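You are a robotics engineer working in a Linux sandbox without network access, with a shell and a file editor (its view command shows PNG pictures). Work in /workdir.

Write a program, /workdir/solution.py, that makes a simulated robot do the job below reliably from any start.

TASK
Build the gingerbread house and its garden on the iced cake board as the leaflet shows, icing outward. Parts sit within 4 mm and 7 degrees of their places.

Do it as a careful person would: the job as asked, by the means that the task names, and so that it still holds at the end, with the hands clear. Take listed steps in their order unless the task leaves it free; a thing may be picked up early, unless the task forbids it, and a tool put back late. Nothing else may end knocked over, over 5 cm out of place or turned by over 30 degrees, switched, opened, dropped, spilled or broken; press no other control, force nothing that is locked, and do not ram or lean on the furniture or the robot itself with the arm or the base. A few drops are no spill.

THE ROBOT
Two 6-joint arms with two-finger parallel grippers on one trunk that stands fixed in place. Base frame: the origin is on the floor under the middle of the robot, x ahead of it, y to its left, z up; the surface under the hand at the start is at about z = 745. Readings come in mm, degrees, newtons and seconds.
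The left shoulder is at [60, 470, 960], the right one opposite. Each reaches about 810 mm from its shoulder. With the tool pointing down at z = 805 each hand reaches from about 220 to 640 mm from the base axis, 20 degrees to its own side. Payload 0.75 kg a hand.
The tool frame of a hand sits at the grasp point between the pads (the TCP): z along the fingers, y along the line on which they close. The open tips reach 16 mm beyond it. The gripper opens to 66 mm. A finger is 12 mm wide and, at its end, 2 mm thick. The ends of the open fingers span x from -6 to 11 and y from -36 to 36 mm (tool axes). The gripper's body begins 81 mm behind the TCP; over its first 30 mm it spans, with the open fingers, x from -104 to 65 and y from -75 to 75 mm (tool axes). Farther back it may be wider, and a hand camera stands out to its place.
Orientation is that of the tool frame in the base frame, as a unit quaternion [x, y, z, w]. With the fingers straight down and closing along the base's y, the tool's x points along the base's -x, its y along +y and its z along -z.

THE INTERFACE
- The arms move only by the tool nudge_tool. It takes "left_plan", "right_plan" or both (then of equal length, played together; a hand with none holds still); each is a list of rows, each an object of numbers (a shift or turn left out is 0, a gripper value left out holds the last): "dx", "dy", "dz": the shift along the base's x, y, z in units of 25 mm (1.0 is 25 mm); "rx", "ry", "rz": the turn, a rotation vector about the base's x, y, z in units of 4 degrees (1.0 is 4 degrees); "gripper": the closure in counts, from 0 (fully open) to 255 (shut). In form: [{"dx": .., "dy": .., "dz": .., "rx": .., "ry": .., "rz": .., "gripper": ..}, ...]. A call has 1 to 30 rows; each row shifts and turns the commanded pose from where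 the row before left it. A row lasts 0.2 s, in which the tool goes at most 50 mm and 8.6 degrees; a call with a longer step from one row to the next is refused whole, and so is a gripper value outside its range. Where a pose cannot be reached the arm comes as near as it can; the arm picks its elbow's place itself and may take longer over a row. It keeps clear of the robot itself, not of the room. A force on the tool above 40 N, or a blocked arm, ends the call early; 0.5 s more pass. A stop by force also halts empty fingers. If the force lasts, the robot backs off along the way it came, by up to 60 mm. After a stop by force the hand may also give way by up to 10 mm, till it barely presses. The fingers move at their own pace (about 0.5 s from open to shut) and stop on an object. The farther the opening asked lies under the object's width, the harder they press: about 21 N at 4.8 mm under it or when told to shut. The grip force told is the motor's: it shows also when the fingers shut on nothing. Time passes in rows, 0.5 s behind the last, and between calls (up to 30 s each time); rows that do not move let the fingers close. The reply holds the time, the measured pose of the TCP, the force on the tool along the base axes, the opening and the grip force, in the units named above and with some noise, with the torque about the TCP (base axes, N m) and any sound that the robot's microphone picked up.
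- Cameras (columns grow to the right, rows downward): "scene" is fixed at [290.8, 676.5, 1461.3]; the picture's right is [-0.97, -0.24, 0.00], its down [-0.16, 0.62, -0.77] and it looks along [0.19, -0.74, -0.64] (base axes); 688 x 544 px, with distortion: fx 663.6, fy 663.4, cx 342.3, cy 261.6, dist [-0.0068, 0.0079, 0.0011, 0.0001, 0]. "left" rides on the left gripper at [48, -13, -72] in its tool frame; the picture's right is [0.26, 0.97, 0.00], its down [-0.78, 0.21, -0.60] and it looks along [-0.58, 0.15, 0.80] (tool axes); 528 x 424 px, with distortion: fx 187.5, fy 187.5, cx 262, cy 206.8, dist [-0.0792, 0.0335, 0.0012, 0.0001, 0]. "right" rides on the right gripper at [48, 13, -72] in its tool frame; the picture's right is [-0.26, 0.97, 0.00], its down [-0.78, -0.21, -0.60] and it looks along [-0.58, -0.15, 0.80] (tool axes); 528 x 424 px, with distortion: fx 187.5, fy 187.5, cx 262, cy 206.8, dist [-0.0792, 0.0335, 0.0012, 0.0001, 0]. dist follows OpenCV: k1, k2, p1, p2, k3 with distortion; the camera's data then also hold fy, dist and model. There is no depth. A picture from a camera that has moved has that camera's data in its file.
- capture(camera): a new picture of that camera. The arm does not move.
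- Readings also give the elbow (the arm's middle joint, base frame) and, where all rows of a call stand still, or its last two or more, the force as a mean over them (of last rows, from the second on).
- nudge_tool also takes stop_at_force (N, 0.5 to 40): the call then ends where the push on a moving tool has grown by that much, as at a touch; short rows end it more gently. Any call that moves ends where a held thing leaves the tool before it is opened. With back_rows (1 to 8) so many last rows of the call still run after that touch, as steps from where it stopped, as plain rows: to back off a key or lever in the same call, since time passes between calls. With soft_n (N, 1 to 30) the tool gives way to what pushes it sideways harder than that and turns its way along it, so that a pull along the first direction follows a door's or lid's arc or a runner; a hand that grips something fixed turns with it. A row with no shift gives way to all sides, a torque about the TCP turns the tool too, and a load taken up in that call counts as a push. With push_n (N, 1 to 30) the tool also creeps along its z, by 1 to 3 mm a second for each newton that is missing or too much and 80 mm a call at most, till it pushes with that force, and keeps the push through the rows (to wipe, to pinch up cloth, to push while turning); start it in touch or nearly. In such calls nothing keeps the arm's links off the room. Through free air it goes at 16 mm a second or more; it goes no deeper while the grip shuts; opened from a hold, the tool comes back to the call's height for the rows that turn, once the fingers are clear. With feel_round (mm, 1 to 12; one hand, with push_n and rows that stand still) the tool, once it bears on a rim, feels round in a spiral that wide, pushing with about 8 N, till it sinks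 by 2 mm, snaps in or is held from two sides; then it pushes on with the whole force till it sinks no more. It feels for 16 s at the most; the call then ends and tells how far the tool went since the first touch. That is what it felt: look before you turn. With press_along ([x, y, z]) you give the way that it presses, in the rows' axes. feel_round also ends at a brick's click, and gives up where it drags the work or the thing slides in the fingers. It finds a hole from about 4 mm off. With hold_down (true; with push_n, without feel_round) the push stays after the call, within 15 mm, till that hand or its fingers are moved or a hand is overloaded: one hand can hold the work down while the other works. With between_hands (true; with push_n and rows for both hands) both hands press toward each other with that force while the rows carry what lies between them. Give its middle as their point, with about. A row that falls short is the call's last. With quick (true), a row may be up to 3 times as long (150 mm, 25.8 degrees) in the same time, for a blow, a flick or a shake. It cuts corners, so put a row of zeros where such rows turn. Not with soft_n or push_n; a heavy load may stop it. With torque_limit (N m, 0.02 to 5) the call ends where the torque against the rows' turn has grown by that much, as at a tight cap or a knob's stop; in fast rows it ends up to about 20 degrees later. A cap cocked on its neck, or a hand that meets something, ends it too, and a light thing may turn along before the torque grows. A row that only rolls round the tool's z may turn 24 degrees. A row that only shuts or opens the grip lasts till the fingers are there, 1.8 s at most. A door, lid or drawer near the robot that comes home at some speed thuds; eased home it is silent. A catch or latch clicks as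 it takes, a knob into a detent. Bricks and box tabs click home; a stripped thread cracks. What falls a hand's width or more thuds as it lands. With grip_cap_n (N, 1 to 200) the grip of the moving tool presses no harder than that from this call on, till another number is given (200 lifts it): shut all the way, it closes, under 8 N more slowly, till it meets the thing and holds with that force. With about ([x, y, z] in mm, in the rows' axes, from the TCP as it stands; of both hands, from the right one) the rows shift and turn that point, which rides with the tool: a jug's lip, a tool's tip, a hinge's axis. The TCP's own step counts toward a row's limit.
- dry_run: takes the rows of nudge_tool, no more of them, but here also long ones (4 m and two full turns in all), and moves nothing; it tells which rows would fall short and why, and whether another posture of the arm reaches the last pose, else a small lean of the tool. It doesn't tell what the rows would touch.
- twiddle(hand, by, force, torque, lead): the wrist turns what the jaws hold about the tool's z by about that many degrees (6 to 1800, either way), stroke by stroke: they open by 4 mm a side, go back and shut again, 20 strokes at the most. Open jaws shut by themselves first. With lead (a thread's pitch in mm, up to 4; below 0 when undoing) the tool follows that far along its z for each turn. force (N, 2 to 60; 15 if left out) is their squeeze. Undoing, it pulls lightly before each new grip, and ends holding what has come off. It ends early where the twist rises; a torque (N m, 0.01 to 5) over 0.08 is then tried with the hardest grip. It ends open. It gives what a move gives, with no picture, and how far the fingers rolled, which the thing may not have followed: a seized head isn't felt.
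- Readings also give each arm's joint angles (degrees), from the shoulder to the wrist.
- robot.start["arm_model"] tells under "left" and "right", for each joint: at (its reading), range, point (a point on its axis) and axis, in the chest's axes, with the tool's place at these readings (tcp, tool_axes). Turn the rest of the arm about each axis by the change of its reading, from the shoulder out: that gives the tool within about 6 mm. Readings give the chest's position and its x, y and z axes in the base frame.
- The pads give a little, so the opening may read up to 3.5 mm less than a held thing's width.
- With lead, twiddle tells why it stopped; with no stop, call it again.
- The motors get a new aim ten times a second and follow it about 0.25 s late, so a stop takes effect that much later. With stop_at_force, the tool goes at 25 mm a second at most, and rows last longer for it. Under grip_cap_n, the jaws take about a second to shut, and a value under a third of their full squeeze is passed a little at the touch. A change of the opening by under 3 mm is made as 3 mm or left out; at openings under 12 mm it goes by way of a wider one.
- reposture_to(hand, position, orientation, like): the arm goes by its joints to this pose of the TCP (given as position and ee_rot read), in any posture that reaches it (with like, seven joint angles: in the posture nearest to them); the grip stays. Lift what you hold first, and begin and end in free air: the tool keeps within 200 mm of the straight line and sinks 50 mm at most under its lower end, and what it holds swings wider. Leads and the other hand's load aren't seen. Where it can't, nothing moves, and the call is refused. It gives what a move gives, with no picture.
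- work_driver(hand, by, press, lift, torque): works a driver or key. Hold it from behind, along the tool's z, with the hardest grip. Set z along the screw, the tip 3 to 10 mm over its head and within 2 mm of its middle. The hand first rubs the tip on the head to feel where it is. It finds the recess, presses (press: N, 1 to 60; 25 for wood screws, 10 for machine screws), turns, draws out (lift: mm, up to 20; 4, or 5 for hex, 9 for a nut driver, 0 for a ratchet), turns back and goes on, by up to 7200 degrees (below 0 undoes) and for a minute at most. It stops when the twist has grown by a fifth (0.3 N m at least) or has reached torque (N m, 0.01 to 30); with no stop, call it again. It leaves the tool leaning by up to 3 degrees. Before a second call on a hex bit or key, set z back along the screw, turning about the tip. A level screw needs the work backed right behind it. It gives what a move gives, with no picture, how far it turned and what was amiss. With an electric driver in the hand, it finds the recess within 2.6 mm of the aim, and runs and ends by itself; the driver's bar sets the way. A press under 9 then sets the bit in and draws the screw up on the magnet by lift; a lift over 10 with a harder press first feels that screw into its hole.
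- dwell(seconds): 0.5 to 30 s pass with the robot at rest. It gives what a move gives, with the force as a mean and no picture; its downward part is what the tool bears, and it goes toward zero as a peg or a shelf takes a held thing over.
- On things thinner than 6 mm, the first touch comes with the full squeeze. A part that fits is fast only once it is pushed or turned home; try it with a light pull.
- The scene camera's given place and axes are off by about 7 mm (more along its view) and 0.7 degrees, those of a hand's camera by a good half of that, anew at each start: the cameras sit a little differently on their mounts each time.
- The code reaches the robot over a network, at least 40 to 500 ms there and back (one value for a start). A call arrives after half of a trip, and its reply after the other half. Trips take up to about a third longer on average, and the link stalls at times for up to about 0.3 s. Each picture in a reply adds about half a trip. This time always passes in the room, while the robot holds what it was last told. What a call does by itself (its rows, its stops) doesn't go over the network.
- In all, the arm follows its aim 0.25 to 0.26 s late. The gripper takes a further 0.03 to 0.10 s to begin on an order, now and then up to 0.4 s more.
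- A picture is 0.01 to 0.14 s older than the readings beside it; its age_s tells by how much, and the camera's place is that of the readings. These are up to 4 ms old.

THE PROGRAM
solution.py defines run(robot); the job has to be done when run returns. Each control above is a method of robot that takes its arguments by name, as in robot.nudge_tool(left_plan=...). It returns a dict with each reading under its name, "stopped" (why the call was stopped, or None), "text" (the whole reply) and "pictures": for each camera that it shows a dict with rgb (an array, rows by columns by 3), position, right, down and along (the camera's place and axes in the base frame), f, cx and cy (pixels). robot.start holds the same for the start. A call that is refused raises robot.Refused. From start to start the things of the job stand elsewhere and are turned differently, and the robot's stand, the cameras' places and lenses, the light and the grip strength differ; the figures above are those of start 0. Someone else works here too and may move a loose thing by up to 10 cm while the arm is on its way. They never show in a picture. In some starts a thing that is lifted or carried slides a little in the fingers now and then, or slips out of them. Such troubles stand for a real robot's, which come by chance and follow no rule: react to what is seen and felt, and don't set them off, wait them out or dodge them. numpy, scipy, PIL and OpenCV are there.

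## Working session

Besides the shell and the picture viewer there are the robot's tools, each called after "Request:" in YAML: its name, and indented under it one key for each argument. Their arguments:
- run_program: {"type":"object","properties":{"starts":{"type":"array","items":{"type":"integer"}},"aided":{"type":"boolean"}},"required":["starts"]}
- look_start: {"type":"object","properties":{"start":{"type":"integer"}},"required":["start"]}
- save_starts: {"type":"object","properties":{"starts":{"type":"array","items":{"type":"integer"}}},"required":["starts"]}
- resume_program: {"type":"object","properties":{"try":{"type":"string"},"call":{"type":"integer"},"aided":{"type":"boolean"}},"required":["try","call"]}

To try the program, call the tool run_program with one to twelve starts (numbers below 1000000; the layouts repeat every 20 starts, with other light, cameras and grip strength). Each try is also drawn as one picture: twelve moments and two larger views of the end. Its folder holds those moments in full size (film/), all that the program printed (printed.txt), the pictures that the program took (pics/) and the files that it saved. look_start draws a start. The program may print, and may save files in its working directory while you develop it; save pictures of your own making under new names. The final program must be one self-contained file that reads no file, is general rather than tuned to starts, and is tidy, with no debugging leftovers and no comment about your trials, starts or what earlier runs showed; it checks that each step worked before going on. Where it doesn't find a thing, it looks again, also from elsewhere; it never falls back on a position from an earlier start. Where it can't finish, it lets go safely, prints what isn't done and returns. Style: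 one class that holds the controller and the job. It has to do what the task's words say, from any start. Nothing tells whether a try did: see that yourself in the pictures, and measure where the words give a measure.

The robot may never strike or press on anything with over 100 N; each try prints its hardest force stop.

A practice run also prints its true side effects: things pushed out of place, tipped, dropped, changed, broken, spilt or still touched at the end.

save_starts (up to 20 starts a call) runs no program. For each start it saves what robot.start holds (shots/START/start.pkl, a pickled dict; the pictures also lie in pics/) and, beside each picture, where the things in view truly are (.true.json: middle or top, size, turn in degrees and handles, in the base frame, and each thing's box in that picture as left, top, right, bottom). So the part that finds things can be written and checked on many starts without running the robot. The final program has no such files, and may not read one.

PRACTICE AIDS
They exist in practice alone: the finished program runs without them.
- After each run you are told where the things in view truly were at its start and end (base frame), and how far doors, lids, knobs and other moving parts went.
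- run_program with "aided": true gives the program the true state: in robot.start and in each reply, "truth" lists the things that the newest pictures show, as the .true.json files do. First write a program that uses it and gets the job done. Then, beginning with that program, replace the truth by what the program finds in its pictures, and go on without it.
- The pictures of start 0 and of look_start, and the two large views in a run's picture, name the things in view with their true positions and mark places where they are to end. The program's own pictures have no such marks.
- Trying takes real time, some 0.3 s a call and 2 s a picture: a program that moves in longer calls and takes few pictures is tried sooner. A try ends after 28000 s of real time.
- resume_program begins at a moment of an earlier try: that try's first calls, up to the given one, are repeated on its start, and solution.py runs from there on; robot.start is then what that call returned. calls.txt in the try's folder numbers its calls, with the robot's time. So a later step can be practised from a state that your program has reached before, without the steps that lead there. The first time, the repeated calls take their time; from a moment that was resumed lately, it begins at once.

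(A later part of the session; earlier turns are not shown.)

```bash
cd /workdir && cat src/f_plan.py src/bb_parts.py
```

```text
# ---------------------------------------------------------------- planning
# A grasp is the tool's pose in the part's frame. An option is a grasp by one hand at one pose of the part.

PINCH = np.array([4.3, 0, 11.0])  # the middle of the finger tips' contact, in the tool's frame
PLAY = 9.0  # how much wider than a part the fingers open
HANDOVER_COST, STOPOVER_COST = 2.0, 1.0
EASY = 2.5  # the cost of a grasp that is still at ease


def crowd(solids, floor=TABLE):
    return Record(solids=solids, floor=floor, Ti=np.array([inv(s.T) for s in solids]).reshape(-1, 4, 4),
                  boxes=np.array([s.form.box for s in solids]).reshape(-1, 2, 3).transpose(1, 0, 2))


def slack(movers, things, enough=4.0):
    """By how much the movers keep more than their margins from the table and the things, up to enough."""
    least = enough
    for mover in movers:
        form = mover.form
        least = min(least, np.min(form.balls[:, :3] @ mover.T[2, :3] - form.balls[:, 3]) + mover.T[2, 3] - things.floor - mover.margin)
        T = things.Ti @ mover.T
        rough = box_distance(things.boxes, T[:, :3, :3] @ form.middle + T[:, :3, 3]) - form.radius - mover.margin
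        for k in np.argsort(rough):
            if least < -12 or rough[k] >= least:
                break
            least = room_between(things.solids[k].form, form, T[k], least + mover.margin) - mover.margin
    return least


def strain(arm, tools):
    """What it costs an arm to take tool poses: nothing at ease, and infinitely much out of reach."""
    spare = leeway(inverse(arm.hand, tools) - arm.errors[:6]) / DEG
    cost = np.sum(np.square(np.maximum(1 - spare / [10, 8, 22, 25, 22, 12], 0)) * [1, 1, 2.5, 1, 2, 1], -1)
    return np.where(spare.min(-1) > 0, cost, np.inf)


def grasp_set(kind, touch, across, along, width, depth, cost):
    """Grasps that touch there, close across and point along; each has a width, a depth to back out of and a cost."""
    G, ones = poses(touch, across, along) @ pose(-PINCH), np.ones(len(along))
    lever = G[:, :3, :3] @ PINCH + G[:, :3, 3] - kind.centre
    return Record(G=G, width=width * ones, depth=depth * ones, lever=lever, cost=cost + np.linalg.norm(lever, axis=1) / 120)


def chosen(grasps, keep):
    return Record(**{name: values[keep] for name, values in vars(grasps).items()})


def gathered(kind, options):
    """The grasps of some options, each at its option's cost."""
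    G, width, depth, cost = (np.array([getattr(o, name) for o in options]) for name in ("G", "width", "depth", "cost"))
    return grasp_set(kind, G[:, :3, :3] @ PINCH + G[:, :3, 3], G[:, :3, 1], G[:, :3, 2], width, depth, cost)


def signs(rng, count):
    return rng.choice((-1.0, 1.0), (count, 1))


def face_grasps(kind, rng, count):
    def within(x, z):
        return distance(kind.form, grasps.G[:, :3, :3] @ (x, 0, z) + grasps.G[:, :3, 3]) < -1

    along = unit(rng.normal(size=(12 * count, 3)) * [1, 0, 1])
    grasps = grasp_set(kind, rng.uniform(*kind.form.box, along.shape) * [1, 0, 1], signs(rng, len(along)) * Y, along, kind.width, 0, 0)
    grasps = chosen(grasps, within(4, 15) & ~within(4, -40))
    grasps = chosen(grasps, np.flatnonzero(within(-0.5, 14) & within(9, 14) & within(4, 7))[:count])
    inner = np.array([within(x, z) for z in range(-35, 6, 5) for x in (0.2 * z - 4, 12 - 0.2 * z)])
    grasps.depth = 55.0 - 5 * (np.argmax(np.r_[inner, np.ones((1, len(grasps.G)))], 0) // 2)
    grasps.cost += 0.12 * np.sum(~inner[-6:], 0) + grasps.depth / 100
    return grasps


def sample_grasps(kind, rng, count=2500):
    """Random grasps of a kind of part."""
    if kind.form.slabs:
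        return face_grasps(kind, rng, count)
    across = unit(rng.normal(size=(count, 3)) * [1, 1, 0.55 if kind.form is LOLLIPOP else 0])
    side = unit(np.cross(across, Z))
    if kind.form is STICK:
        lean = rng.uniform(-1, 1, (count, 1))
        along = side * np.cos(lean) + Z * np.sin(lean)
        return grasp_set(kind, rng.uniform(-45, 45, (count, 1)) * Z - along * 1.5, across, along, kind.width, 6 / np.cos(lean[:, 0]) + 8, 0)
    lean = rng.uniform(-1, 1, (count, 1)) * (2.5 if kind.form is LOLLIPOP else 1.6)
    along = side * np.sin(lean) + np.cross(side, across) * -np.cos(lean)
    grasps = grasp_set(kind, kind.centre + along * 0.5, across, along, kind.width, 16, np.square(across[:, 2]) * 2)
    stem = PINCH - grasps.G[:, None, 2, :3] * np.arange(12, 54, 5)[:, None]
    stem[..., 1] = np.abs(stem[..., 1]) - kind.width / 2
    return chosen(grasps, (distance(FINGERS[1], stem.reshape(-1, 3)).reshape(count, -1).min(1) > 4.5) & (np.abs(across[:, 2]) < 0.78))


def symmetries(kind):
    """The turns of a part that leave it as it is."""
    if kind.form.slabs:
        return np.array([flat(0, 0, angle, 0) for angle in ((0,) if kind.colour == "ginger" else (0, np.pi))])
    spins = np.array([flat(0, 0, angle, 0) for angle in np.arange(30) * 12 * DEG])
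    return np.r_[spins, spins @ pose(R=rot(X * np.pi))] if kind.form is STICK else spins


def backed(tool, by):
    return shifted(tool, -tool[..., :3, 2] * np.asarray(by)[..., None])


def make_offer(arm, kind, grasps, T, way, rise):
    """The costs for an arm of the grasps on a part at each of the poses T, from which it is to rise along way."""
    tools = T[:, None] @ grasps.G
    cost = np.max([strain(arm, t) for t in (tools, shifted(tools, way * rise), backed(tools, grasps.depth + 14))], 0)
    torque = np.linalg.norm(np.cross(grasps.lever @ T[:, :3, :3].transpose(0, 2, 1), way), axis=-1)
    cost = cost + grasps.cost + 0.8 * (1 + tools[..., 2, 2]) + torque / 70
    lowest = np.min([tools[..., 2, :] @ (x, y, z, 1) for x, z in ((0, 15), (9, 15)) for y in (-13, 13)]
                    + [tools[..., 2, :] @ (x, y, -81, 1) for x in (-24, 24) for y in (-75, 75)], 0)
    cost = np.where(lowest > TABLE + 1, cost, np.inf)
    return Record(arm=arm, kind=kind, grasps=grasps, T=T, way=way, rise=rise, tools=tools, cost=cost, checked={})


def clearance_cost(offer, turn, g, things):
    """What the nearness of other things adds to the cost of an option."""
    if (turn, g) not in offer.checked:
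        hand, grasps, tool = offer.arm.hand, offer.grasps, offer.tools[turn, g]
        wide, back = grasps.width[g] + PLAY, grasps.depth[g] + 14
        least = 4.0
        for T, gap in ((tool, wide), (backed(tool, back), wide), (backed(tool, back / 2), wide),
                       (shifted(tool, offer.way * offer.rise), grasps.width[g]), (shifted(tool, offer.way * offer.rise / 2), grasps.width[g])):
            least = slack(hand_solids(hand, T, gap) + arm_solids(hand, inverse(hand, T))[:1], things, least)
            if least < 0:
                break
        if least >= 0:
            least = min(least, room_between(PALMS[hand], offer.kind.form, inv(grasps.G[g]), 10) - 6)
        offer.checked[turn, g] = np.square(1 - least / 4) * 1.2 if least >= 0 else np.inf
    return offer.checked[turn, g]


def option(offer, turn, g, cost):
    grasps = offer.grasps
    return Record(hand=offer.arm.hand, G=grasps.G[g], width=grasps.width[g], depth=grasps.depth[g], T=offer.T[turn],
                  way=offer.way, rise=offer.rise, cost=cost)


def families(cost, tools, lever):
    """The usable options in families of like grasps, the cheapest first; of each family, ever dearer members."""
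    turn, g = np.nonzero(np.isfinite(cost))
    order = np.argsort(cost[turn, g])
    turn, g = turn[order], g[order]
    traits = np.c_[tools[turn, g, :3, 2] * 2.6, tools[turn, g, :3, 1] * 0.8, lever[g] / 45].round().astype(int)
    _, first, family = np.unique((traits + 8) @ 16 ** np.arange(9), return_index=True, return_inverse=True)
    for k in np.argsort(first):
        members = np.flatnonzero(family == k)
        members = members[np.unique(np.geomspace(1, len(members), 9).astype(int)) - 1]
        yield list(zip(turn[members], g[members]))


def free_options(offer, things, wanted=40, tried=120):
    """A varied choice of an offer's options that touch nothing, cheapest first."""
    found = []
    for family in itertools.islice(families(offer.cost, offer.tools, offer.grasps.lever), tried):
        for turn, g in family:
            if np.isfinite(clearance_cost(offer, turn, g, things)):
                found.append(option(offer, turn, g, offer.cost[turn, g] + clearance_cost(offer, turn, g, things)))
                break
        if len(found) == wanted:
            break
    return sorted(found, key=lambda o: o.cost)


def direct_options(take, give, things, limit=np.inf):
    """The cheapest pair of options found that take and give a part with one grasp, or None."""
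    cost, best = take.cost + give.cost, None
    for family in itertools.islice(families(cost, give.tools, give.grasps.lever), 100):
        for turn, g in family:
            if cost[turn, g] < limit - 0.1 and np.isfinite(clearance_cost(take, 0, g, things)):
                total = cost[turn, g] + clearance_cost(take, 0, g, things) + clearance_cost(give, turn, g, things)
                if total < limit:
                    limit, best = total, [option(take, 0, g, 0), option(give, turn, g, total)]
    return best


def cost_of(plan):
    return plan[-1].cost if plan else np.inf


def cheapest(plans):
    return min(plans, key=cost_of, default=None)


def resting_poses(kind, board, front, things, rng, keep_off=(), count=500):
    """Poses in which a sweet may lie clear of all things, on the board or on the table behind its front."""
    found, standing = [], crowd([s for s in things.solids if s.form is not BOARD], -np.inf)
    for x, y, yaw in rng.uniform((front + 20, -420, -np.pi), (600, 330, np.pi), (count, 3)):
        T = flat(x, y, yaw) @ lying_poses(kind.form)[0]
        if slack([solid(kind.form, T, margin=25)], crowd(keep_off, -np.inf)) < 0:
            continue
        if np.all(np.abs(apply(inv(board) @ T, kind.form.balls[:, :3])[:, :2]) < BOARD.box[1, :2] - 12):
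            T = shifted(T, Z * (BOARD_TOP - TABLE))
            if slack([solid(kind.form, T, margin=15)], standing) > 0 and distance(BEADS, apply(inv(board) @ T, kind.form.balls[:, :3])).min() > 8:
                found.append(T)
        elif slack([solid(kind.form, T, margin=20)], crowd(things.solids, -np.inf)) > 0:
            found.append(T)
    return found


def handle_grasps(form, rng, count=600):
    """The handle by which a thing is slid, and grasps of it: the board's long pairs of beads, or the lip at a rack's end."""
    lean, side, along = rng.uniform(-1, 1, (count, 1)), signs(rng, count), rng.uniform(-20, 20, (count, 1))
    if form is BOARD:
        handle, across, lengthwise = kind(BEADS, "pink", 21, (0, 0, 0), ()), X, Y
        touch = side * X * 46 + (32 + along) * Y + (4.5 * np.cos(lean) + 4.7 * np.abs(np.sin(lean))) * Z
    else:
        handle, across, lengthwise, lean = kind(form, "wood", 11, (0, 0, 0), ()), Y, X, lean * 0.6
        touch = side * Y * (form.box[1, 1] - 6.9) + along * X + (form.box[1, 2] + 0.5) * Z
    return handle, grasp_set(handle, touch, signs(rng, count) * across, np.sin(lean) * lengthwise - np.cos(lean) * Z, handle.width, 14, 0)


def lane(form, start, goal):
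    """The room that a thing sweeps as it slides."""
    return [solid(form, between(start, goal, share)) for share in (0, 0.25, 0.5, 0.75, 1)]


def hands_fit(first, second):
    """Whether the second hand can take a part that the first one holds, and the first one can leave it then."""
    tips = [apply(o.G, PINCH) for o in (first, second)]
    if first.G[:3, 2] @ second.G[:3, 2] > 0.6 or np.linalg.norm(tips[0] - tips[1]) < 16:
        return False
    for still, mover in ((first, second), (second, first)):
        things = crowd(hand_solids(still.hand, still.G, still.width + PLAY), -np.inf)
        for back in (0, mover.depth + 14):
            movers = hand_solids(mover.hand, backed(mover.G, back), mover.width + PLAY)
            if slack(movers[2:], things, 15) < 15 or slack(movers[:2], things, 5) < 5:
                return False
    return True


def meeting_pose(arms, first, second, things, rng, count=3000):
    """A pose of the part in free air at which both hands have their grasps with ease, or None."""
    T = np.tile(np.eye(4), (count, 1, 1))
    T[:, :3, :3] = Rotation.random(count, random_state=rng).as_matrix()
    T[:, :3, 3] = rng.uniform((320, -90, 930), (450, 90, 1040), (count, 3)) - T[:, :3, :3] @ apply(second.G, PINCH)
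    cost = 0
    for o in (first, second):
        cost = cost + strain(arms[o.hand], T @ o.G) + strain(arms[o.hand], backed(T @ o.G, o.depth + 45)) + (1 + (T @ o.G)[:, 2, 2]) ** 2
    for k in np.argsort(cost)[:12]:
        if np.isfinite(cost[k]):
            hands = [hand_solids(o.hand, T[k] @ o.G, 66) for o in (first, second)]
            limbs = [arm_solids(o.hand, inverse(o.hand, T[k] @ o.G)) for o in (first, second)]
            if min(slack(sum(hands + limbs, []), things, 25), slack(limbs[0], crowd(limbs[1] + hands[1]), 25),
                   slack(limbs[1], crowd(hands[0]), 25)) >= 25:
                return T[k]
    return None


def relay_options(arms, kind, takes, gives, things, rng):
    """The cheapest chain of options found that passes a part from hand to hand, once or twice, or None."""
    def link(first, second):
        if hands_fit(first, second):
            return meeting_pose(arms, first, second, things, rng)
        return None

    pairs = sorted(itertools.product(takes, gives), key=lambda p: p[0].cost + p[1].cost + HANDOVER_COST * (p[0].hand == p[1].hand))
    grasps, tried = sample_grasps(kind, rng, 400), 0
    for first, last in pairs:
        chain_ = [first, last]
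        if first.hand == last.hand:
            tried += 1
            if tried > 8:
                continue
            other = HANDS[first.hand == "left"]
            facing = np.maximum(grasps.G[:, :3, 2] @ first.G[:3, 2], grasps.G[:, :3, 2] @ last.G[:3, 2])
            middles = (Record(hand=other, G=grasps.G[g], width=grasps.width[g], depth=grasps.depth[g])
                       for g in np.argsort(grasps.cost + 3 * np.maximum(facing, -0.1))[:40])
            chain_.insert(1, next((m for m in middles if hands_fit(first, m) and hands_fit(m, last)
                                   and room_between(PALMS[other], kind.form, inv(m.G), 10) > 6), None))
            if chain_[1] is None:
                continue
        meetings = [link(a, b) for a, b in zip(chain_, chain_[1:])]
        if all(T is not None for T in meetings):
            chain_ = [first] + [Record(**vars(o), meeting=T) for o, T in zip(chain_[1:], meetings)]
            chain_[-1].cost += first.cost + HANDOVER_COST * len(meetings)
            return chain_
    return None


# ---------------------------------------------------------------- the kit
# A colour goes from shade to full light in rows of brightness, redness with its deviation and blueness with its deviation.

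COLOURS = {name: np.array(rows, np.float32) for name, rows in {
    "icing": [(4.1, .42, .12, -.25, .09), (4.8, .3, .08, -.21, .06), (5.25, .22, .06, -.2, .05), (5.58, .02, .05, -.06, .06)],
    "white": [(3.7, .37, .11, -.33, .08), (4.8, .3, .07, -.25, .06), (5.25, .23, .06, -.23, .05), (5.58, .02, .05, -.06, .07)],
    "table": [(4.2, .1, .08, -.08, .06), (5.2, .08, .06, -.07, .05), (5.58, .01, .03, -.01, .03)],
    "rim": [(3.0, 1.1, .28, -.12, .13), (4.1, 1.1, .28, -.1, .13)],
    "pink": [(3.0, 1.0, .15, -.24, .08), (3.8, 1, .17, -.19, .08), (4.7, .93, .14, -.13, .07), (5.15, .55, .12, -.14, .05)],
    "green": [(3.2, -.05, .14, -.62, .18), (4.2, -.2, .14, -.7, .14), (4.8, -.15, .11, -.61, .12), (5.1, -.09, .11, -.5, .12)],
    "yellow": [(3.7, .53, .1, -1.3, .32), (4.3, .45, .09, -1.35, .36), (4.8, .37, .07, -1.12, .27), (5.3, .15, .06, -.68, .14)],
    "lime": [(3.3, -.45, .14, -.95, .18), (4.25, -.52, .12, -1.05, .16), (4.6, -.5, .12, -.95, .16), (5.1, -.3, .12, -.6, .14)],
    "lemon": [(3.6, .52, .09, -1.6, .28), (4.25, .44, .08, -1.8, .3), (4.6, .38, .08, -1.62, .3), (4.9, .31, .08, -1.25, .24),
              (5.3, .12, .07, -.75, .14)],
    "hole": [(2.7, .5, .35, -.25, .2), (4.3, .5, .35, -.25, .2)],
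    "finger": [(2.5, .3, .15, -.08, .06), (2.9, .42, .17, -.18, .08), (3.3, .36, .14, -.21, .08), (4.1, .25, .11, -.16, .08)],
    "ginger": [(2.65, .82, .13, -.13, .06), (2.9, 1.02, .15, -.32, .1), (3.3, .95, .12, -.68, .13), (3.8, .81, .1, -.78, .13),
               (4.3, .75, .09, -.75, .13), (4.75, .68, .09, -.65, .13)],
    "door": [(3.2, 1.5, .22, -.35, .15), (3.8, 1.55, .22, -.45, .15), (4.4, 1.3, .22, -.3, .15)],
    "wood": [(3.6, .57, .11, -.55, .15), (4.3, .45, .07, -.48, .08), (4.85, .4, .06, -.48, .07), (5.2, .31, .05, -.4, .06),
             (5.45, .1, .05, -.29, .05)],
    "red": [(2.9, 1.3, .2, 0, .07), (3.6, 1.55, .26, -.03, .1), (4.3, 1.55, .22, -.02, .1), (4.85, 1.0, .15, -.06, .08)],
}.items()}

# The board's frame is the middle of its top, with the rings toward -y. A cookie stands on its origin with x along its
# foot and its icing toward -y. A sweet's axis is its z.
BOARD_TOP = 758.0
UPRIGHT = pose(R=rot(X * 90 * DEG))


def board_shape():
    rods = []
    for s, t in itertools.product((-1, 1), (-1, 1)):
        rods.append(rod((s * 46 + t * 6.95, 3.3, 3), (s * 46 + t * 6.95, 60.7, 3), 3.6, "pink"))
        rods.append(rod((s * 46 - 4.9, 32 + t * 64.9, 2.8), (s * 46 + 4.9, 32 + t * 64.9, 2.8), 3.5, "pink"))
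        rods.append(rod((s * 115 + t * 33.5, -25, 2.2), (s * 115 + t * 33.5, -15, 2.2), 3.4, "green"))
        rods += [rod((s * 115 + t * 14.2, y, 2.2), (s * 115 + t * 24.9, y, 2.2), 3.4, "green") for y in (-26.9, -13.1)]
    for x, colour in ((-70, "pink"), (0, "yellow"), (70, "green")):
        rods += [rod(a, b, 2.65, colour, False) for a, b in zip(*loop_edges([lifted(circle(x, -84, 15.4, 14), 2.6)]))]
    return shape([slab(rectangle(-155, 155, -108, 108), TABLE - BOARD_TOP, 0, "icing", side="rim")], rods,
                 lines=[mark(circle(x, -48, 2.4), 0, "hole") for x in (-40, 40)])


def cookie(half, colour, holes=(), patches=()):
    return shape([slab(mirrored(half), -3.5, 3.5, colour, holes, UPRIGHT)],
                 lines=[mark(patch, 4, patch_colour, UPRIGHT) for patch, patch_colour in patches])


def slot(x, mouth, end, chamfer=2.0):
    lip = mouth + np.sign(end - mouth) * chamfer
    return [(x - 4.2 - chamfer, mouth), (x - 4.2, lip), (x - 4.2, end), (x + 4.2, end), (x + 4.2, lip), (x + 4.2 + chamfer, mouth)]


def gable(patch, colour):
    peg = [(56.7, 0), (56.7, 8.5), (53.6, 13), (47.2, 13), (44.1, 8.5), (44.1, 0)]
    peg = [((down + out) / 2 ** 0.5, 128 + (out - down) / 2 ** 0.5) for down, out in peg]
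    return cookie(slot(46, 0, 30.5) + [(64, 0), (64, 64)] + peg + [(0, 128)], "ginger", patches=[(patch, colour)])


def holder(width, length, height, slots):
    top = [corner for y in reversed(slots) for corner in slot(y, height, 8, 0)[4:0:-1]]
    profile = [(length / 2, 0), (length / 2, height)] + top + [(-length / 2, height), (-length / 2, 0)]
    return shape([slab(profile, -width / 2, width / 2, "wood", T=pose(R=np.array([Y, Z, X]).T))])


def gumdrop(colour):
    return shape(hulls=[lathe([(11.4, 0), (11.6, 8), (9.7, 18), (7.2, 21.2), (3, 23)], colour)])


TIERS = [(30, 0), (30, 5.5), (17.3, 27.8), (23.4, 27.8), (12.1, 46.5), (16.3, 46.5)]
PANEL_SLOTS, TREE_SLOTS = (np.arange(6) - 2.5) * 52, (np.arange(4) - 1.5) * 50
BOARD = board_shape()
BEADS = shape(rods=BOARD.rods)
WALL = cookie([(61, 0), (61, 58)] + slot(44.5, 58, 29)[::-1], "ginger",
              patches=[(rectangle(s * 8.8, s * 28.6, 18.7, 43), "yellow") for s in (-1, 1)])
DOOR_GABLE = gable(list(circle(0, 34.7, 14, 16)[:9]) + [(-14, 2), (14, 2)], "door")
WINDOW_GABLE = gable(circle(0, 43.7, 15, 16), "green")
ROOF = cookie([(64, 0), (64, 100)], "ginger", [rectangle(s * 39.6, s * 49.2, 42.1, 58.1) for s in (-1, 1)])
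GREEN_TREE = cookie(TIERS + [(6.7, 70)] + slot(0, 70, 35, 1.6)[:2:-1], "green")
WHITE_TREE = cookie(slot(0, 0, 36)[3:] + TIERS + [(8.7, 63.6), (10, 63.6), (0, 86)], "white")
STICK = shape(hulls=[lathe([(6, -60), (6, 60)], "stripes")])
LOLLIPOP = shape(rods=[rod((0, 0, 0.9), (0, 0, -0.9), 11, "red"), rod((0, 0, -10), (0, 0, -49.5), 2.2, "white")])
PANEL_RACK, TREE_RACK = holder(110, 296, 26, PANEL_SLOTS), holder(70, 186, 17, TREE_SLOTS)
CANDY_BOARD = shape([slab(rectangle(-45, 45, -125, 125), 0, 14.3, "wood")])
LEAFLET = shape([slab(rectangle(-212, 212, 0, 300), -2, 2, "white", T=pose(R=rot(X * 60 * DEG)))])


def on_board(x, y, yaw=0, z=0):
    return flat(x, y, yaw * DEG, z)


def roof_place(side):
    return on_board(0, 32, side * 90, 128) @ pose(R=rot(X * -45 * DEG)) @ pose((0, -3.5, -101))


def kind(form, colour, width, centre, keys, way=Z, clear=0.0, engage=0.0, drop=0.0, grip=200):
    """A kind of part; its keys are the points that have to fit. It comes to its place against way: it is free above clear,
    is guided below engage, and is let go at drop above its seat. It is gripped across width, with a force of grip at most."""
    return Record(form=form, colour=colour, width=width, centre=np.array(centre, float), keys=np.array(keys, float), way=way,
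                  clear=clear, engage=engage, drop=drop, grip=grip)


def pair(x, z):
    return [(-x, 0, z), (x, 0, z)]


KINDS = {
    "wall": kind(WALL, "ginger", 7, (0, 0, 28), pair(61, 0), clear=7, engage=7),
    "door gable": kind(DOOR_GABLE, "ginger", 7, (0, 0, 52), pair(46, 0), clear=58, engage=30),
    "window gable": kind(WINDOW_GABLE, "ginger", 7, (0, 0, 52), pair(46, 0), clear=58, engage=30),
    "roof": kind(ROOF, "ginger", 7, (0, 0, 50), pair(44, 50), -Y, clear=13, engage=13, drop=1),
    "stick": kind(STICK, "stripes", 12, (0, 0, 0), [Z * 60, Z * -60], Y, clear=4, engage=4, drop=3),
    "green tree": kind(GREEN_TREE, "green", 7, (0, 0, 24), pair(30, 0), clear=6, engage=6),
    "white tree": kind(WHITE_TREE, "white", 7, (0, 0, 30), pair(8, 0), clear=70, engage=35),
    "lollipop": kind(LOLLIPOP, "red", 22, (0, 0, 0), [Z * -51], clear=12, engage=12),
    **{f"{name} gumdrop": kind(gumdrop(colour), colour, 22, (0, 0, 12.5), [Z * 0], clear=6, engage=6, drop=2, grip=5)
       for name, colour in (("red", "red"), ("yellow", "lemon"), ("green", "lime"))},
}

# The leaflet's steps: the kind of part and its places on the board.
STEPS = [
    ("wall", [on_board(s * 46, 32, s * 90) for s in (-1, 1)]),
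    ("door gable", [on_board(0, 32 - 44.5)]),
    ("window gable", [on_board(0, 32 + 44.5, 180)]),
    ("roof", [roof_place(s) for s in (-1, 1)]),
    ("stick", [on_board(0, 32, 0, 134) @ UPRIGHT]),
    ("green tree", [on_board(s * 115, -20) for s in (-1, 1)]),
    ("white tree", [on_board(s * 115, -20, 90) for s in (-1, 1)]),
    ("lollipop", [on_board(s * 40, -48, 0, 40) for s in (-1, 1)]),
    ("red gumdrop", [on_board(-70, -84)]),
    ("yellow gumdrop", [on_board(0, -84)]),
    ("green gumdrop", [on_board(70, -84)]),
]

# What the holders bring: the kind of part and its pose on the holder.
HOLDERS = {
    "panel rack": (PANEL_RACK, [(name, pose((0, y, 8))) for name, y in
                                zip(("wall", "wall", "door gable", "window gable", "roof", "roof"), PANEL_SLOTS)]),
    "tree rack": (TREE_RACK, [(name, pose((0, y, 8))) for name, y in
                              zip(("green tree", "green tree", "white tree", "white tree"), TREE_SLOTS)]),
    "candy board": (CANDY_BOARD, [("stick", pose((-25, 51.5, 23)) @ UPRIGHT)]),
}
```

```bash
cd /workdir && cat src/g_robot.py
```

```text
# ---------------------------------------------------------------- the controller and the job

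class Setback(Exception):
    """A step did not work out; the job goes on from what is then seen and held."""


def read_angles(hand, reply):
    """An arm's joint angles, refined by the finer readings of its tool's and its elbow's places."""
    q = np.delete(reply[hand + "_joint angles"], 2) * JOINT_SIGN[hand] * DEG
    T, points, axes = chain(hand, q)
    fine = 0.04 * DEG
    J = np.r_[np.cross(axes, T[:3, 3] - points).T / 0.05, np.cross(axes, points[2] - points).T * [1, 1, 0, 0, 0, 0] / 0.1,
              axes.T / fine, np.eye(6) / fine]
    turn = rotvec(Rotation.from_quat(reply[hand + "_ee_rot"]).as_matrix() @ T[:3, :3].T)
    miss = np.r_[(reply[hand + "_position"] - T[:3, 3]) / 0.05, (reply[hand + "_elbow"] - points[2]) / 0.1, turn / fine, np.zeros(6)]
    return q + np.linalg.lstsq(J, miss, rcond=None)[0]


PATIENCE = 14  # how many tries in a row may bring no part into its place
AIM_NOISE = six(0.5, 0.17)
BAND_DOUBT = DEG * np.array([0.03, 0.1, 0.12, 0.1, 0.12, 0.08, 0.02, 0.07, 0.06, 0.05, 0.06, 0.05])


def friction_band(arm, q):
    """By how much the joints stand beyond their aims: in the middle, and how far friction keeps them off it."""
    load = levers(arm.hand, q)
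    middle = np.array([0, -0.24, 0.3, 0, 0, 0]) + load * [0, 1.67, 0, 2.3, 3, 0]
    half = np.array([0.17, 0.36, 0.38, 0.25, 0.25, 0.22]) + np.abs(load) * [0, 0.85, 0, 0, 0, 0]
    return middle * DEG + arm.band[:6], np.maximum(half * DEG + arm.band[6:], 0.03 * DEG)


def tool_jacobian(hand, q):
    """How the tool is nudged by each joint."""
    T, points, axes = chain(hand, q)
    return adjoint(inv(T)) @ np.c_[np.cross(points, axes), axes].T


def joint_scatter(arm):
    """The covariance of the motors' aims."""
    A = np.linalg.inv(tool_jacobian(arm.hand, arm.q)) * AIM_NOISE
    return A @ A.T + np.eye(6) * (0.03 * DEG) ** 2


def learn_band(arm, miss, sense):
    """Corrects the friction band by what the joints that slid in that sense missed; what was learnt elsewhere fades."""
    keep, arm.band_at = np.exp(-np.linalg.norm(arm.q - arm.band_at) / (30 * DEG)), arm.q
    arm.band, P = arm.band * keep, arm.band_P * keep ** 2 + np.diag(BAND_DOUBT ** 2) * (1.01 - keep ** 2)
    slid = sense != 0
    H = np.c_[np.eye(6), -np.diag(sense)][slid]
    gain = P @ H.T @ np.linalg.inv(H @ P @ H.T + joint_scatter(arm)[slid][:, slid])
    arm.band, arm.band_P = arm.band + gain @ np.clip(miss[slid], -0.6 * DEG, 0.6 * DEG), P - gain @ H @ P


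def gauge(tool, points, way=Z):
    """Turns a nudge of the tool into the errors that count: those of points that ride with it, less so along way."""
    across = (np.eye(3) - 0.65 * np.outer(way, way)) @ tool[:3, :3] / np.sqrt(len(points))
    return np.vstack([across @ adjoint(pose(-p))[:3] for p in points] + [np.eye(6)[3:] * 22])


def fine_step(arm, T, W):
    """The joint steps toward pose T, of only those joints that do more good than their scatter does harm."""
    A, error, scatter = W @ tool_jacobian(arm.hand, arm.q), W @ offset(world(arm.tool), T), joint_scatter(arm)
    steps = []
    for used in list(itertools.product((0, 1), repeat=6))[1:]:
        B = A * used
        step = np.linalg.solve(B.T @ B + np.eye(6) * 25, B.T @ error)
        steps.append((np.sum(np.square(error - B @ step)) + np.trace(B @ scatter @ B.T), step))
    return min(steps, key=lambda pair: pair[0])[1]


class Builder:
    def __init__(self, robot):
        self.robot, self.rng, self.belief = robot, np.random.default_rng(0), new_belief()
        self.arms, self.bodies, self.orders, self.reply = {}, [], {}, robot.start
        self.front, self.homes, self.board_goal, self.board_ready, self.inspected = 300, [], None, False, False
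        self.overseer = new_frame(self.belief, camera_pose(robot.start["pictures"]["scene"]), six([6, 6, 12], 0.6))
        for hand in HANDS:
            view, q = make_view(robot.start["pictures"][hand]), read_angles(hand, robot.start)
            mount = inv(forward(hand, q)) @ view.T
            arm = self.arms[hand] = new_arm(self.belief, hand, q, mount)
            vars(arm).update(given_mount=mount, lens=view, gap=robot.start[hand + "_finger_gap"], held=None, grasp=None, exit=None,
                             aim=None, band=np.zeros(12), band_P=np.diag(BAND_DOUBT ** 2), band_at=q, grip_cap=200)
            view.frame = arm.camera
            fingers = [new_frame(self.belief, pose(Y * side * arm.gap / 2), six(0, 0), arm.tool, form=FINGERS[side], colour="finger")
                       for side in (-1, 1)]
            fit(self.belief, view, fingers, list, blurs=(9, 6, 4, 2.5, 1.5))
        self.board = self.add_body("board", BOARD, "icing")
        self.add_body("leaflet", LEAFLET, "white")
        for name, (form, contents) in HOLDERS.items():
            base = self.add_body(name, form, "wood")
            for part, T in contents:
                self.add_body(part, KINDS[part].form, KINDS[part].colour, base, T)
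        for name, places in STEPS:
            for _ in places[len(self.parts(name)):]:
                self.add_body(name, KINDS[name].form, KINDS[name].colour)

    def add_body(self, name, form, colour, parent=None, T=np.eye(4)):
        sigma = six([2, 0.6, 0.3], [1.5, 0.2, 0.4]) if form.slabs else six([3, 0.5, 4], [0.3, 3, 0])
        self.bodies.append(new_frame(self.belief, T, sigma, parent, name=name, form=form, colour=colour, kind=KINDS.get(name),
                                     known=False, last=None, haunts=[], place=None, stopovers=0))
        return self.bodies[-1]

    def parts(self, name):
        return [body for body in self.bodies if body.name == name]

    # ---- moving

    def other(self, arm):
        return self.arms[HANDS[arm.hand == "left"]]

    def command(self, arm, control, **arguments):
        """Calls a control that moves the arm, and notes the readings."""
        try:
            self.reply = control(**arguments)
        except self.robot.Refused as refusal:
            arm.aim = None
            raise Setback(f"the {arm.hand} arm refused: {refusal}")
        for hand, each in self.arms.items():
            set_angles(self.belief, each, read_angles(hand, self.reply))
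            each.gap = self.reply[hand + "_finger_gap"]
        if self.reply["stopped"]:
            arm.aim = None
            raise Setback(f"the {arm.hand} arm was stopped: {self.reply['stopped']}")

    def take_aim(self, arm, aim):
        """Gives the motors a new aim near the present posture."""
        arm.aim, T = aim, forward(arm.hand, aim)
        self.command(arm, self.robot.reposture_to, hand=arm.hand, position=T[:3, 3].tolist(),
                     orientation=Rotation.from_matrix(T[:3, :3]).as_quat().tolist(), like=list(self.reply[arm.hand + "_joint angles"]))

    def rest(self, arm):
        """Aims the motors so that the arm neither creeps nor presses."""
        aim = arm.q - friction_band(arm, arm.q)[0]
        if arm.aim is None or np.abs(aim - arm.aim).max() > 0.45 * DEG:
            self.take_aim(arm, aim)

    def send(self, arm, aims, gap=None, **more):
        """Plays joint aims as rows, one or more for each."""
        rows, T = [], forward(arm.hand, arm.aim)
        for aim in aims:
            goal = forward(arm.hand, aim)
            step = np.r_[(goal[:3, 3] - T[:3, 3]) / 25, rotvec(goal[:3, :3] @ T[:3, :3].T) / (4 * DEG)]
            count = int(max(np.linalg.norm(step[:3]), np.linalg.norm(step[3:])) / 1.95) + 1
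            rows += [dict(zip(("dx", "dy", "dz", "rx", "ry", "rz"), (step / count).tolist())) for _ in range(count)]
            T = goal
        if gap is not None:
            rows[0]["gripper"] = int(np.clip(round((65.9 - gap) / 0.2555), 0, 255)) if gap > 0 else 255
        arm.aim = aims[-1]
        for first in range(0, len(rows), 30):
            self.command(arm, self.robot.nudge_tool, **{arm.hand + "_plan": rows[first:first + 30]}, **more)

    def set_gap(self, arm, gap, cap=200):
        """Opens or shuts the fingers while the arm stands still."""
        self.rest(arm)
        more = {"grip_cap_n": cap} if cap != arm.grip_cap else {}
        arm.grip_cap = cap
        self.send(arm, [arm.aim] * (2 if cap == 200 else 7), gap, **more)

    def inch(self, arm, T, W=None, free=True):
        """One small step toward tool pose T, aiming ahead by what friction holds back; in free air, learns how much that is."""
        start, step = arm.q, fine_step(arm, T, gauge(T, [PINCH], np.zeros(3)) if W is None else W)
        if leeway(start + step).min() < -7 * DEG:
            raise Setback(f"the {arm.hand} arm does not reach")
        sense = np.sign(step) * (np.abs(step) > 0.025 * DEG)
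        goal, (middle, half) = start + step * np.abs(sense), friction_band(arm, start)
        self.take_aim(arm, goal - middle + half * sense)
        learn_band(arm, arm.q - goal, sense * (np.abs(step) > 0.05 * DEG) * free)

    def glide(self, arm, T, pace=10.0, W=None, free=True):
        """Moves the tool straight to pose T in steps of about pace mm, the first one shorter."""
        start = world(arm.tool)
        shift, turn = apart(start, T)
        count = int((shift + 110 * turn) / pace + 1.5)
        for k in range(1, count + 1):
            self.inch(arm, between(start, T, (k - 0.6) / (count - 0.6)), W, free)

    def settle(self, arm, T, W, within):
        """Brings the tool to pose T, correcting till the gauge shows no more than that."""
        for attempt in range(7):
            if np.linalg.norm(W @ offset(world(arm.tool), T)) < within * (1 + attempt / 12):
                break
            self.glide(arm, T, W=W)

    def travel(self, arm, goal, gap=None, make_way=True):
        """Takes the arm to joint readings by a free route; the other one makes way if it has to and may."""
        other = self.other(arm)
        if make_way and slack(carried_solids(arm, goal), crowd(carried_solids(other, other.q), -np.inf), 35) < 35:
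            self.retire(other)
        self.rest(arm)
        if gap is not None and gap > arm.gap + 1:
            self.set_gap(arm, gap)
        route = find_route(arm, goal, self.obstacles(arm), self.rng)
        if route is None and make_way:
            self.retire(other)
        for keep in (16, 7):
            route = route or find_route(arm, goal, self.obstacles(arm), self.rng, keep)
        if route is None:
            raise Setback(f"no free way for the {arm.hand} arm")
        aims = []
        for a, b in zip([arm.q] + route, route):
            shift, turn = apart(forward(arm.hand, a), forward(arm.hand, b))
            count = int(max(shift / 32, max(turn, np.abs(b - a).max()) / (6 * DEG))) + 2
            share = np.arange(count + 1) / count
            for q in a + np.outer(share - 0.6 * np.sin(2 * np.pi * share) / (2 * np.pi), b - a):
                middle, half = friction_band(arm, q)
                aims.append(q - middle + half * np.clip((b - a) / (0.2 * DEG), -1, 1))
        self.send(arm, aims + aims[-1:] * 2 + [goal - middle], gap)

    def retire(self, arm):
        """Draws an arm back to its own side."""
        home = DEG * np.array([30 if arm.hand == "left" else -30, -24, 112, 0, 80, np.clip(arm.q[5] / DEG, -120, 120)])
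        if np.abs(arm.q - home)[:5].max() > 5 * DEG:
            self.travel(arm, home, make_way=False)

    # ---- seeing

    def solids(self, without=()):
        return [solid(body.form, world(body), body.colour, body) for body in self.bodies
                if body.known and not any(body is left_out for left_out in without)]

    def scene(self):
        loose = self.solids([arm.held for arm in self.arms.values()])
        return loose + [part for arm in self.arms.values() for part in carried_solids(arm, arm.q)]

    def obstacles(self, arm):
        other = self.other(arm)
        return crowd(self.solids([arm.held, other.held]) + carried_solids(other, other.q) + self.unknown() + BOUNDS)

    def picture(self, arm=None):
        """A view from an arm's camera, or else from the scene camera."""
        camera = arm.hand if arm else "scene"
        view = make_view(self.robot.capture(camera=camera)["pictures"][camera])
        if arm:
            set_angles(self.belief, arm, inverse(arm.hand, view.T @ inv(arm.given_mount)))
        view.frame = arm.camera if arm else self.overseer
        view.T = world(view.frame)
        return view

    def examine(self, view, bodies):
        """Fits bodies to a view; one whose outline is not found keeps its pose. Tells for each whether it was found."""
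        verdicts, bodies = {}, list(bodies)
        while bodies:
            kept = snapshot(self.belief)
            view.T = world(view.frame)
            spread = max(doubt(self.belief, body, view.frame, body.form.box) * view.K[0, 0]
                         / np.linalg.norm(apply(world(body), body.form.middle) - view.T[:3, 3]) for body in bodies)
            blurs = [blur for blur in (10, 7, 5, 3.5, 2.5, 1.5) if blur < spread] if spread > 4 else ()
            groups = fit(self.belief, view, bodies, self.scene, (8, 4, 2.5) if spread > 1.5 else (4, 2.5), blurs)
            shares = []
            for body in bodies:
                good, sought = support(groups, body)
                body.sighting = good, sought
                shares.append(good / sought if sought >= 10 else 1)
                verdicts[id(body)] = None if sought < 10 else shares[-1] >= 0.5
            if min(shares) >= 0.5:
                break
            restore(self.belief, kept)
            del bodies[int(np.argmin(shares))]
        view.T = world(view.frame)
        return list(verdicts.values())

    def look(self, arm, bodies):
        return self.examine(self.picture(arm), bodies)

    def watch(self, arm, bodies, f, other, points, keep_off=(), good=0.6):
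        """Takes an arm to where its camera tells best how frame f lies against the other; keeps it off some solids."""
        def left_at(q):
            kept, before = snapshot(self.belief), arm.q
            set_angles(self.belief, arm, q)
            left = foreseen_doubt(self.belief, arm.lens, bodies, self.scene(), f, other, points)
            arm.q = before
            restore(self.belief, kept)
            return left

        things = crowd(self.obstacles(arm).solids + list(keep_off))
        target = apply(world(f), np.mean(points, 0))
        choices = [(left_at(arm.q) / good, None)] if slack(carried_solids(arm, arm.q), things, 20) >= 20 else []
        if not choices or choices[0][0] > 1:
            for q, cost in viewpoints(arm, target, self.rng)[:150]:
                if all(p is None or stride(arm.hand, p, q) > 90 for _, p in choices) and slack(carried_solids(arm, q), things, 28) >= 28:
                    choices.append((left_at(q) / good + 0.1 * cost, q))
                    if len(choices) > 12:
                        break
        if not choices:
            raise Setback(f"no place for the {arm.hand} camera")
        q = min(choices, key=lambda choice: choice[0])[1]
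        if q is not None:
            self.travel(arm, q, make_way=False)

    def overlook(self, points, weight):
        """A view from where a hand's camera has the most of some weighted points in sight, and how well it shows each."""
        best, most = None, -np.inf
        for arm in [arm for arm in self.arms.values() if not arm.held] or self.arms.values():
            things = crowd(self.solids([arm.held]) + self.unknown() + BOUNDS)
            for target in self.rng.choice(points, 4, p=weight / weight.sum()):
                free = ((q, cost) for q, cost in viewpoints(arm, target, self.rng, 170, 420, 500)
                        if slack(carried_solids(arm, q), things, 28) >= 28)
                for q, cost in itertools.islice(free, 0, 24, 3):
                    arm.lens.T = forward(arm.hand, true_angles(arm, q)) @ arm.camera.T
                    seen = clearness(arm.lens, carried_solids(arm, q) + self.solids([arm.held]), points)
                    merit = seen @ weight / weight.sum() - 0.02 * cost
                    if merit > most:
                        best, most = (arm, q, seen), merit
        if best is None:
            raise Setback("no place to look from")
        arm, q, seen = best
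        self.travel(arm, q)
        return self.picture(arm), seen

    def unknown(self):
        """The room that missing boards and racks may take up with what they bear."""
        lost = [body for body in self.bodies if not body.known and not body.kind]
        if any(body.last is None for body in lost):
            return UNKNOWN
        return [solid(member.form, world(member)) for body in lost for member in self.family(body)]

    # ---- finding

    def family(self, body):
        return [body] + [other for other in self.bodies if other.parent is body]

    def lose(self, body):
        """Notes that a thing, with all that it bears, is not where it was believed to be."""
        if self.holder(body):
            self.holder(body).held = None
        else:
            body.haunts = [(body.parent, body.T)]
        hang(self.belief, body, None)
        body.last, body.place = world(body)[:3, 3], None
        for member in self.family(body):
            member.known = False

    def level(self, places):
        """The height of what bears things at some places."""
        z = np.full(len(places), TABLE)
        for s in self.solids():
            if s.form is BOARD or s.form is CANDY_BOARD:
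                p, top = apply(inv(s.T), lifted(places[:, :2], 0)), s.form.slabs[0].box[1]
                z[np.all(np.abs(p[:, :2]) < top[:2], 1)] = s.T[2, 3] + top[2]
        return z

    def try_pose(self, view, body, parent, T):
        """Fits a missing thing to a view from pose T on, which changes the belief.
        Tells how many points of its outline were found and were looked for, and what share of it is in sight."""
        upright, members = np.abs(T[2, :3]) > 0.9, self.family(body)
        set_frame(self.belief, body, T, six(2.5, 2.5) if parent else six(np.where(upright, 1.2, 40), np.where(upright, 20, 0.3)), parent)
        groups = fit(self.belief, view, members, self.scene, (8, 5, 4, 2.5))
        good, sought = support(groups)
        if body.form is LOLLIPOP and groups:
            stem = groups[0].good[groups[0].colours == "white"]
            good = min(good, int(sought * stem.sum() / max(len(stem), 12) * 1.3))
        points = self.rng.choice(np.concatenate([apply(world(member), member.form.balls[:, :3]) for member in members]), 100)
        others = [s for s in self.scene() if not any(s.body is member for member in members)]
        return good, sought, np.mean(in_sight(view, others, points))

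    def candidates(self, view, body):
        """The poses on the table in which a missing thing has the right colours in a view, the best first."""
        known = explained(view, self.scene() + [solid(NEAR_BEADS, world(self.board), "pink")] * self.board.known)
        area = np.array(PART_AREA if body.kind else LEAFLET_AREA if body.form is LEAFLET else HOLDER_AREA)
        if body.last is not None:
            area[:, :2] = np.clip(body.last[:2] + np.array([[-260], [260]]), *PART_AREA[:, :2])
        found = []
        for rest in lying_poses(body.form):
            probe = make_probe([solid(member.form, rest if member is body else rest @ member.T) for member in self.family(body)], self.rng)
            ring = ring_round(body.form, rest, self.rng) if body.kind else None
            found += [(score, flat(*place, self.level(place[None])[0]) @ rest)
                      for place, score in spot(view, probe, ring, known, self.level, area, self.rng)]
        found.sort(key=lambda pair: -pair[0])
        return [T for score, T in found[:8 if body.form is LEAFLET else 4] if score > max(0.12, found[0][0] / 2)]

    def seek(self, view, body, enough):
        """Looks for a missing thing in a view, of whose outline enough has to be found; else gives places where it may be."""
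        trials, leads, best, most = body.haunts + [(None, T) for T in self.candidates(view, body)], [], None, 0
        for member in self.family(body):
            member.known = True
        for parent, T in trials:
            for turn in (0, np.pi) if body.name in HOLDERS else (0,):
                kept = snapshot(self.belief)
                good, sought, shown = self.try_pose(view, body, parent, T @ flat(0, 0, turn, 0))
                if good >= max(enough * sought, 9 if body.kind else 60) and shown > 0.6 and 2 * good - sought > most:
                    best, most = snapshot(self.belief), 2 * good - sought
                promising = good >= max(0.5 * sought, 5 if body.kind else 30)
                leads += [world(body)[:3, 3]] * promising
                restore(self.belief, kept)
                if not promising:
                    break
        if best:
            restore(self.belief, best)
        for member in self.family(body):
            member.known = best is not None
        view.T = world(view.frame)
        return [] if best else leads

    def hunt(self, bodies):
        """Looks for missing things, by turns from the scene camera and from ever new places of the hands."""
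        def near(places, reach):
            return np.any([np.linalg.norm((points - place)[:, :2], axis=1) < reach for place in places] or [False], 0)

        points = lifted(np.mgrid[250:780:35, -600:440:35].reshape(2, -1).T, TABLE + 15)
        unseen, leads = 1.0 + 20 * near([body.last for body in bodies if body.last is not None], 130) + 0 * points[:, 0], []
        for look in range(24):
            if all(body.known for body in bodies):
                return
            if look == 1:
                for arm in self.arms.values():
                    self.retire(arm)
            if look and look % 2 == 0:
                view, seen = self.overlook(points, unseen * (1 + 25 * near(leads, 40 if bodies[0].kind else 110)))
                unseen *= 1 - 0.85 * seen
            else:
                view = self.picture()
            self.examine(view, [s.body for s in self.solids() if not self.holder(s.body)])
            for body in bodies:
                if not body.known:
                    leads += self.seek(view, body, (0.9 if body.form is LEAFLET else 0.78) - 0.007 * look)
        raise Setback(" and ".join(body.name for body in bodies if not body.known) + " not found")

    def find_missing(self):
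        """Finds the big things first, and the red gumdrop last, when no lollipop can be taken for it."""
        lost = [body for body in self.bodies if not body.known and body.parent is None]
        for rank in range(3):
            self.hunt([body for body in lost if bool(body.kind) + (body.name == "red gumdrop") == rank])
```

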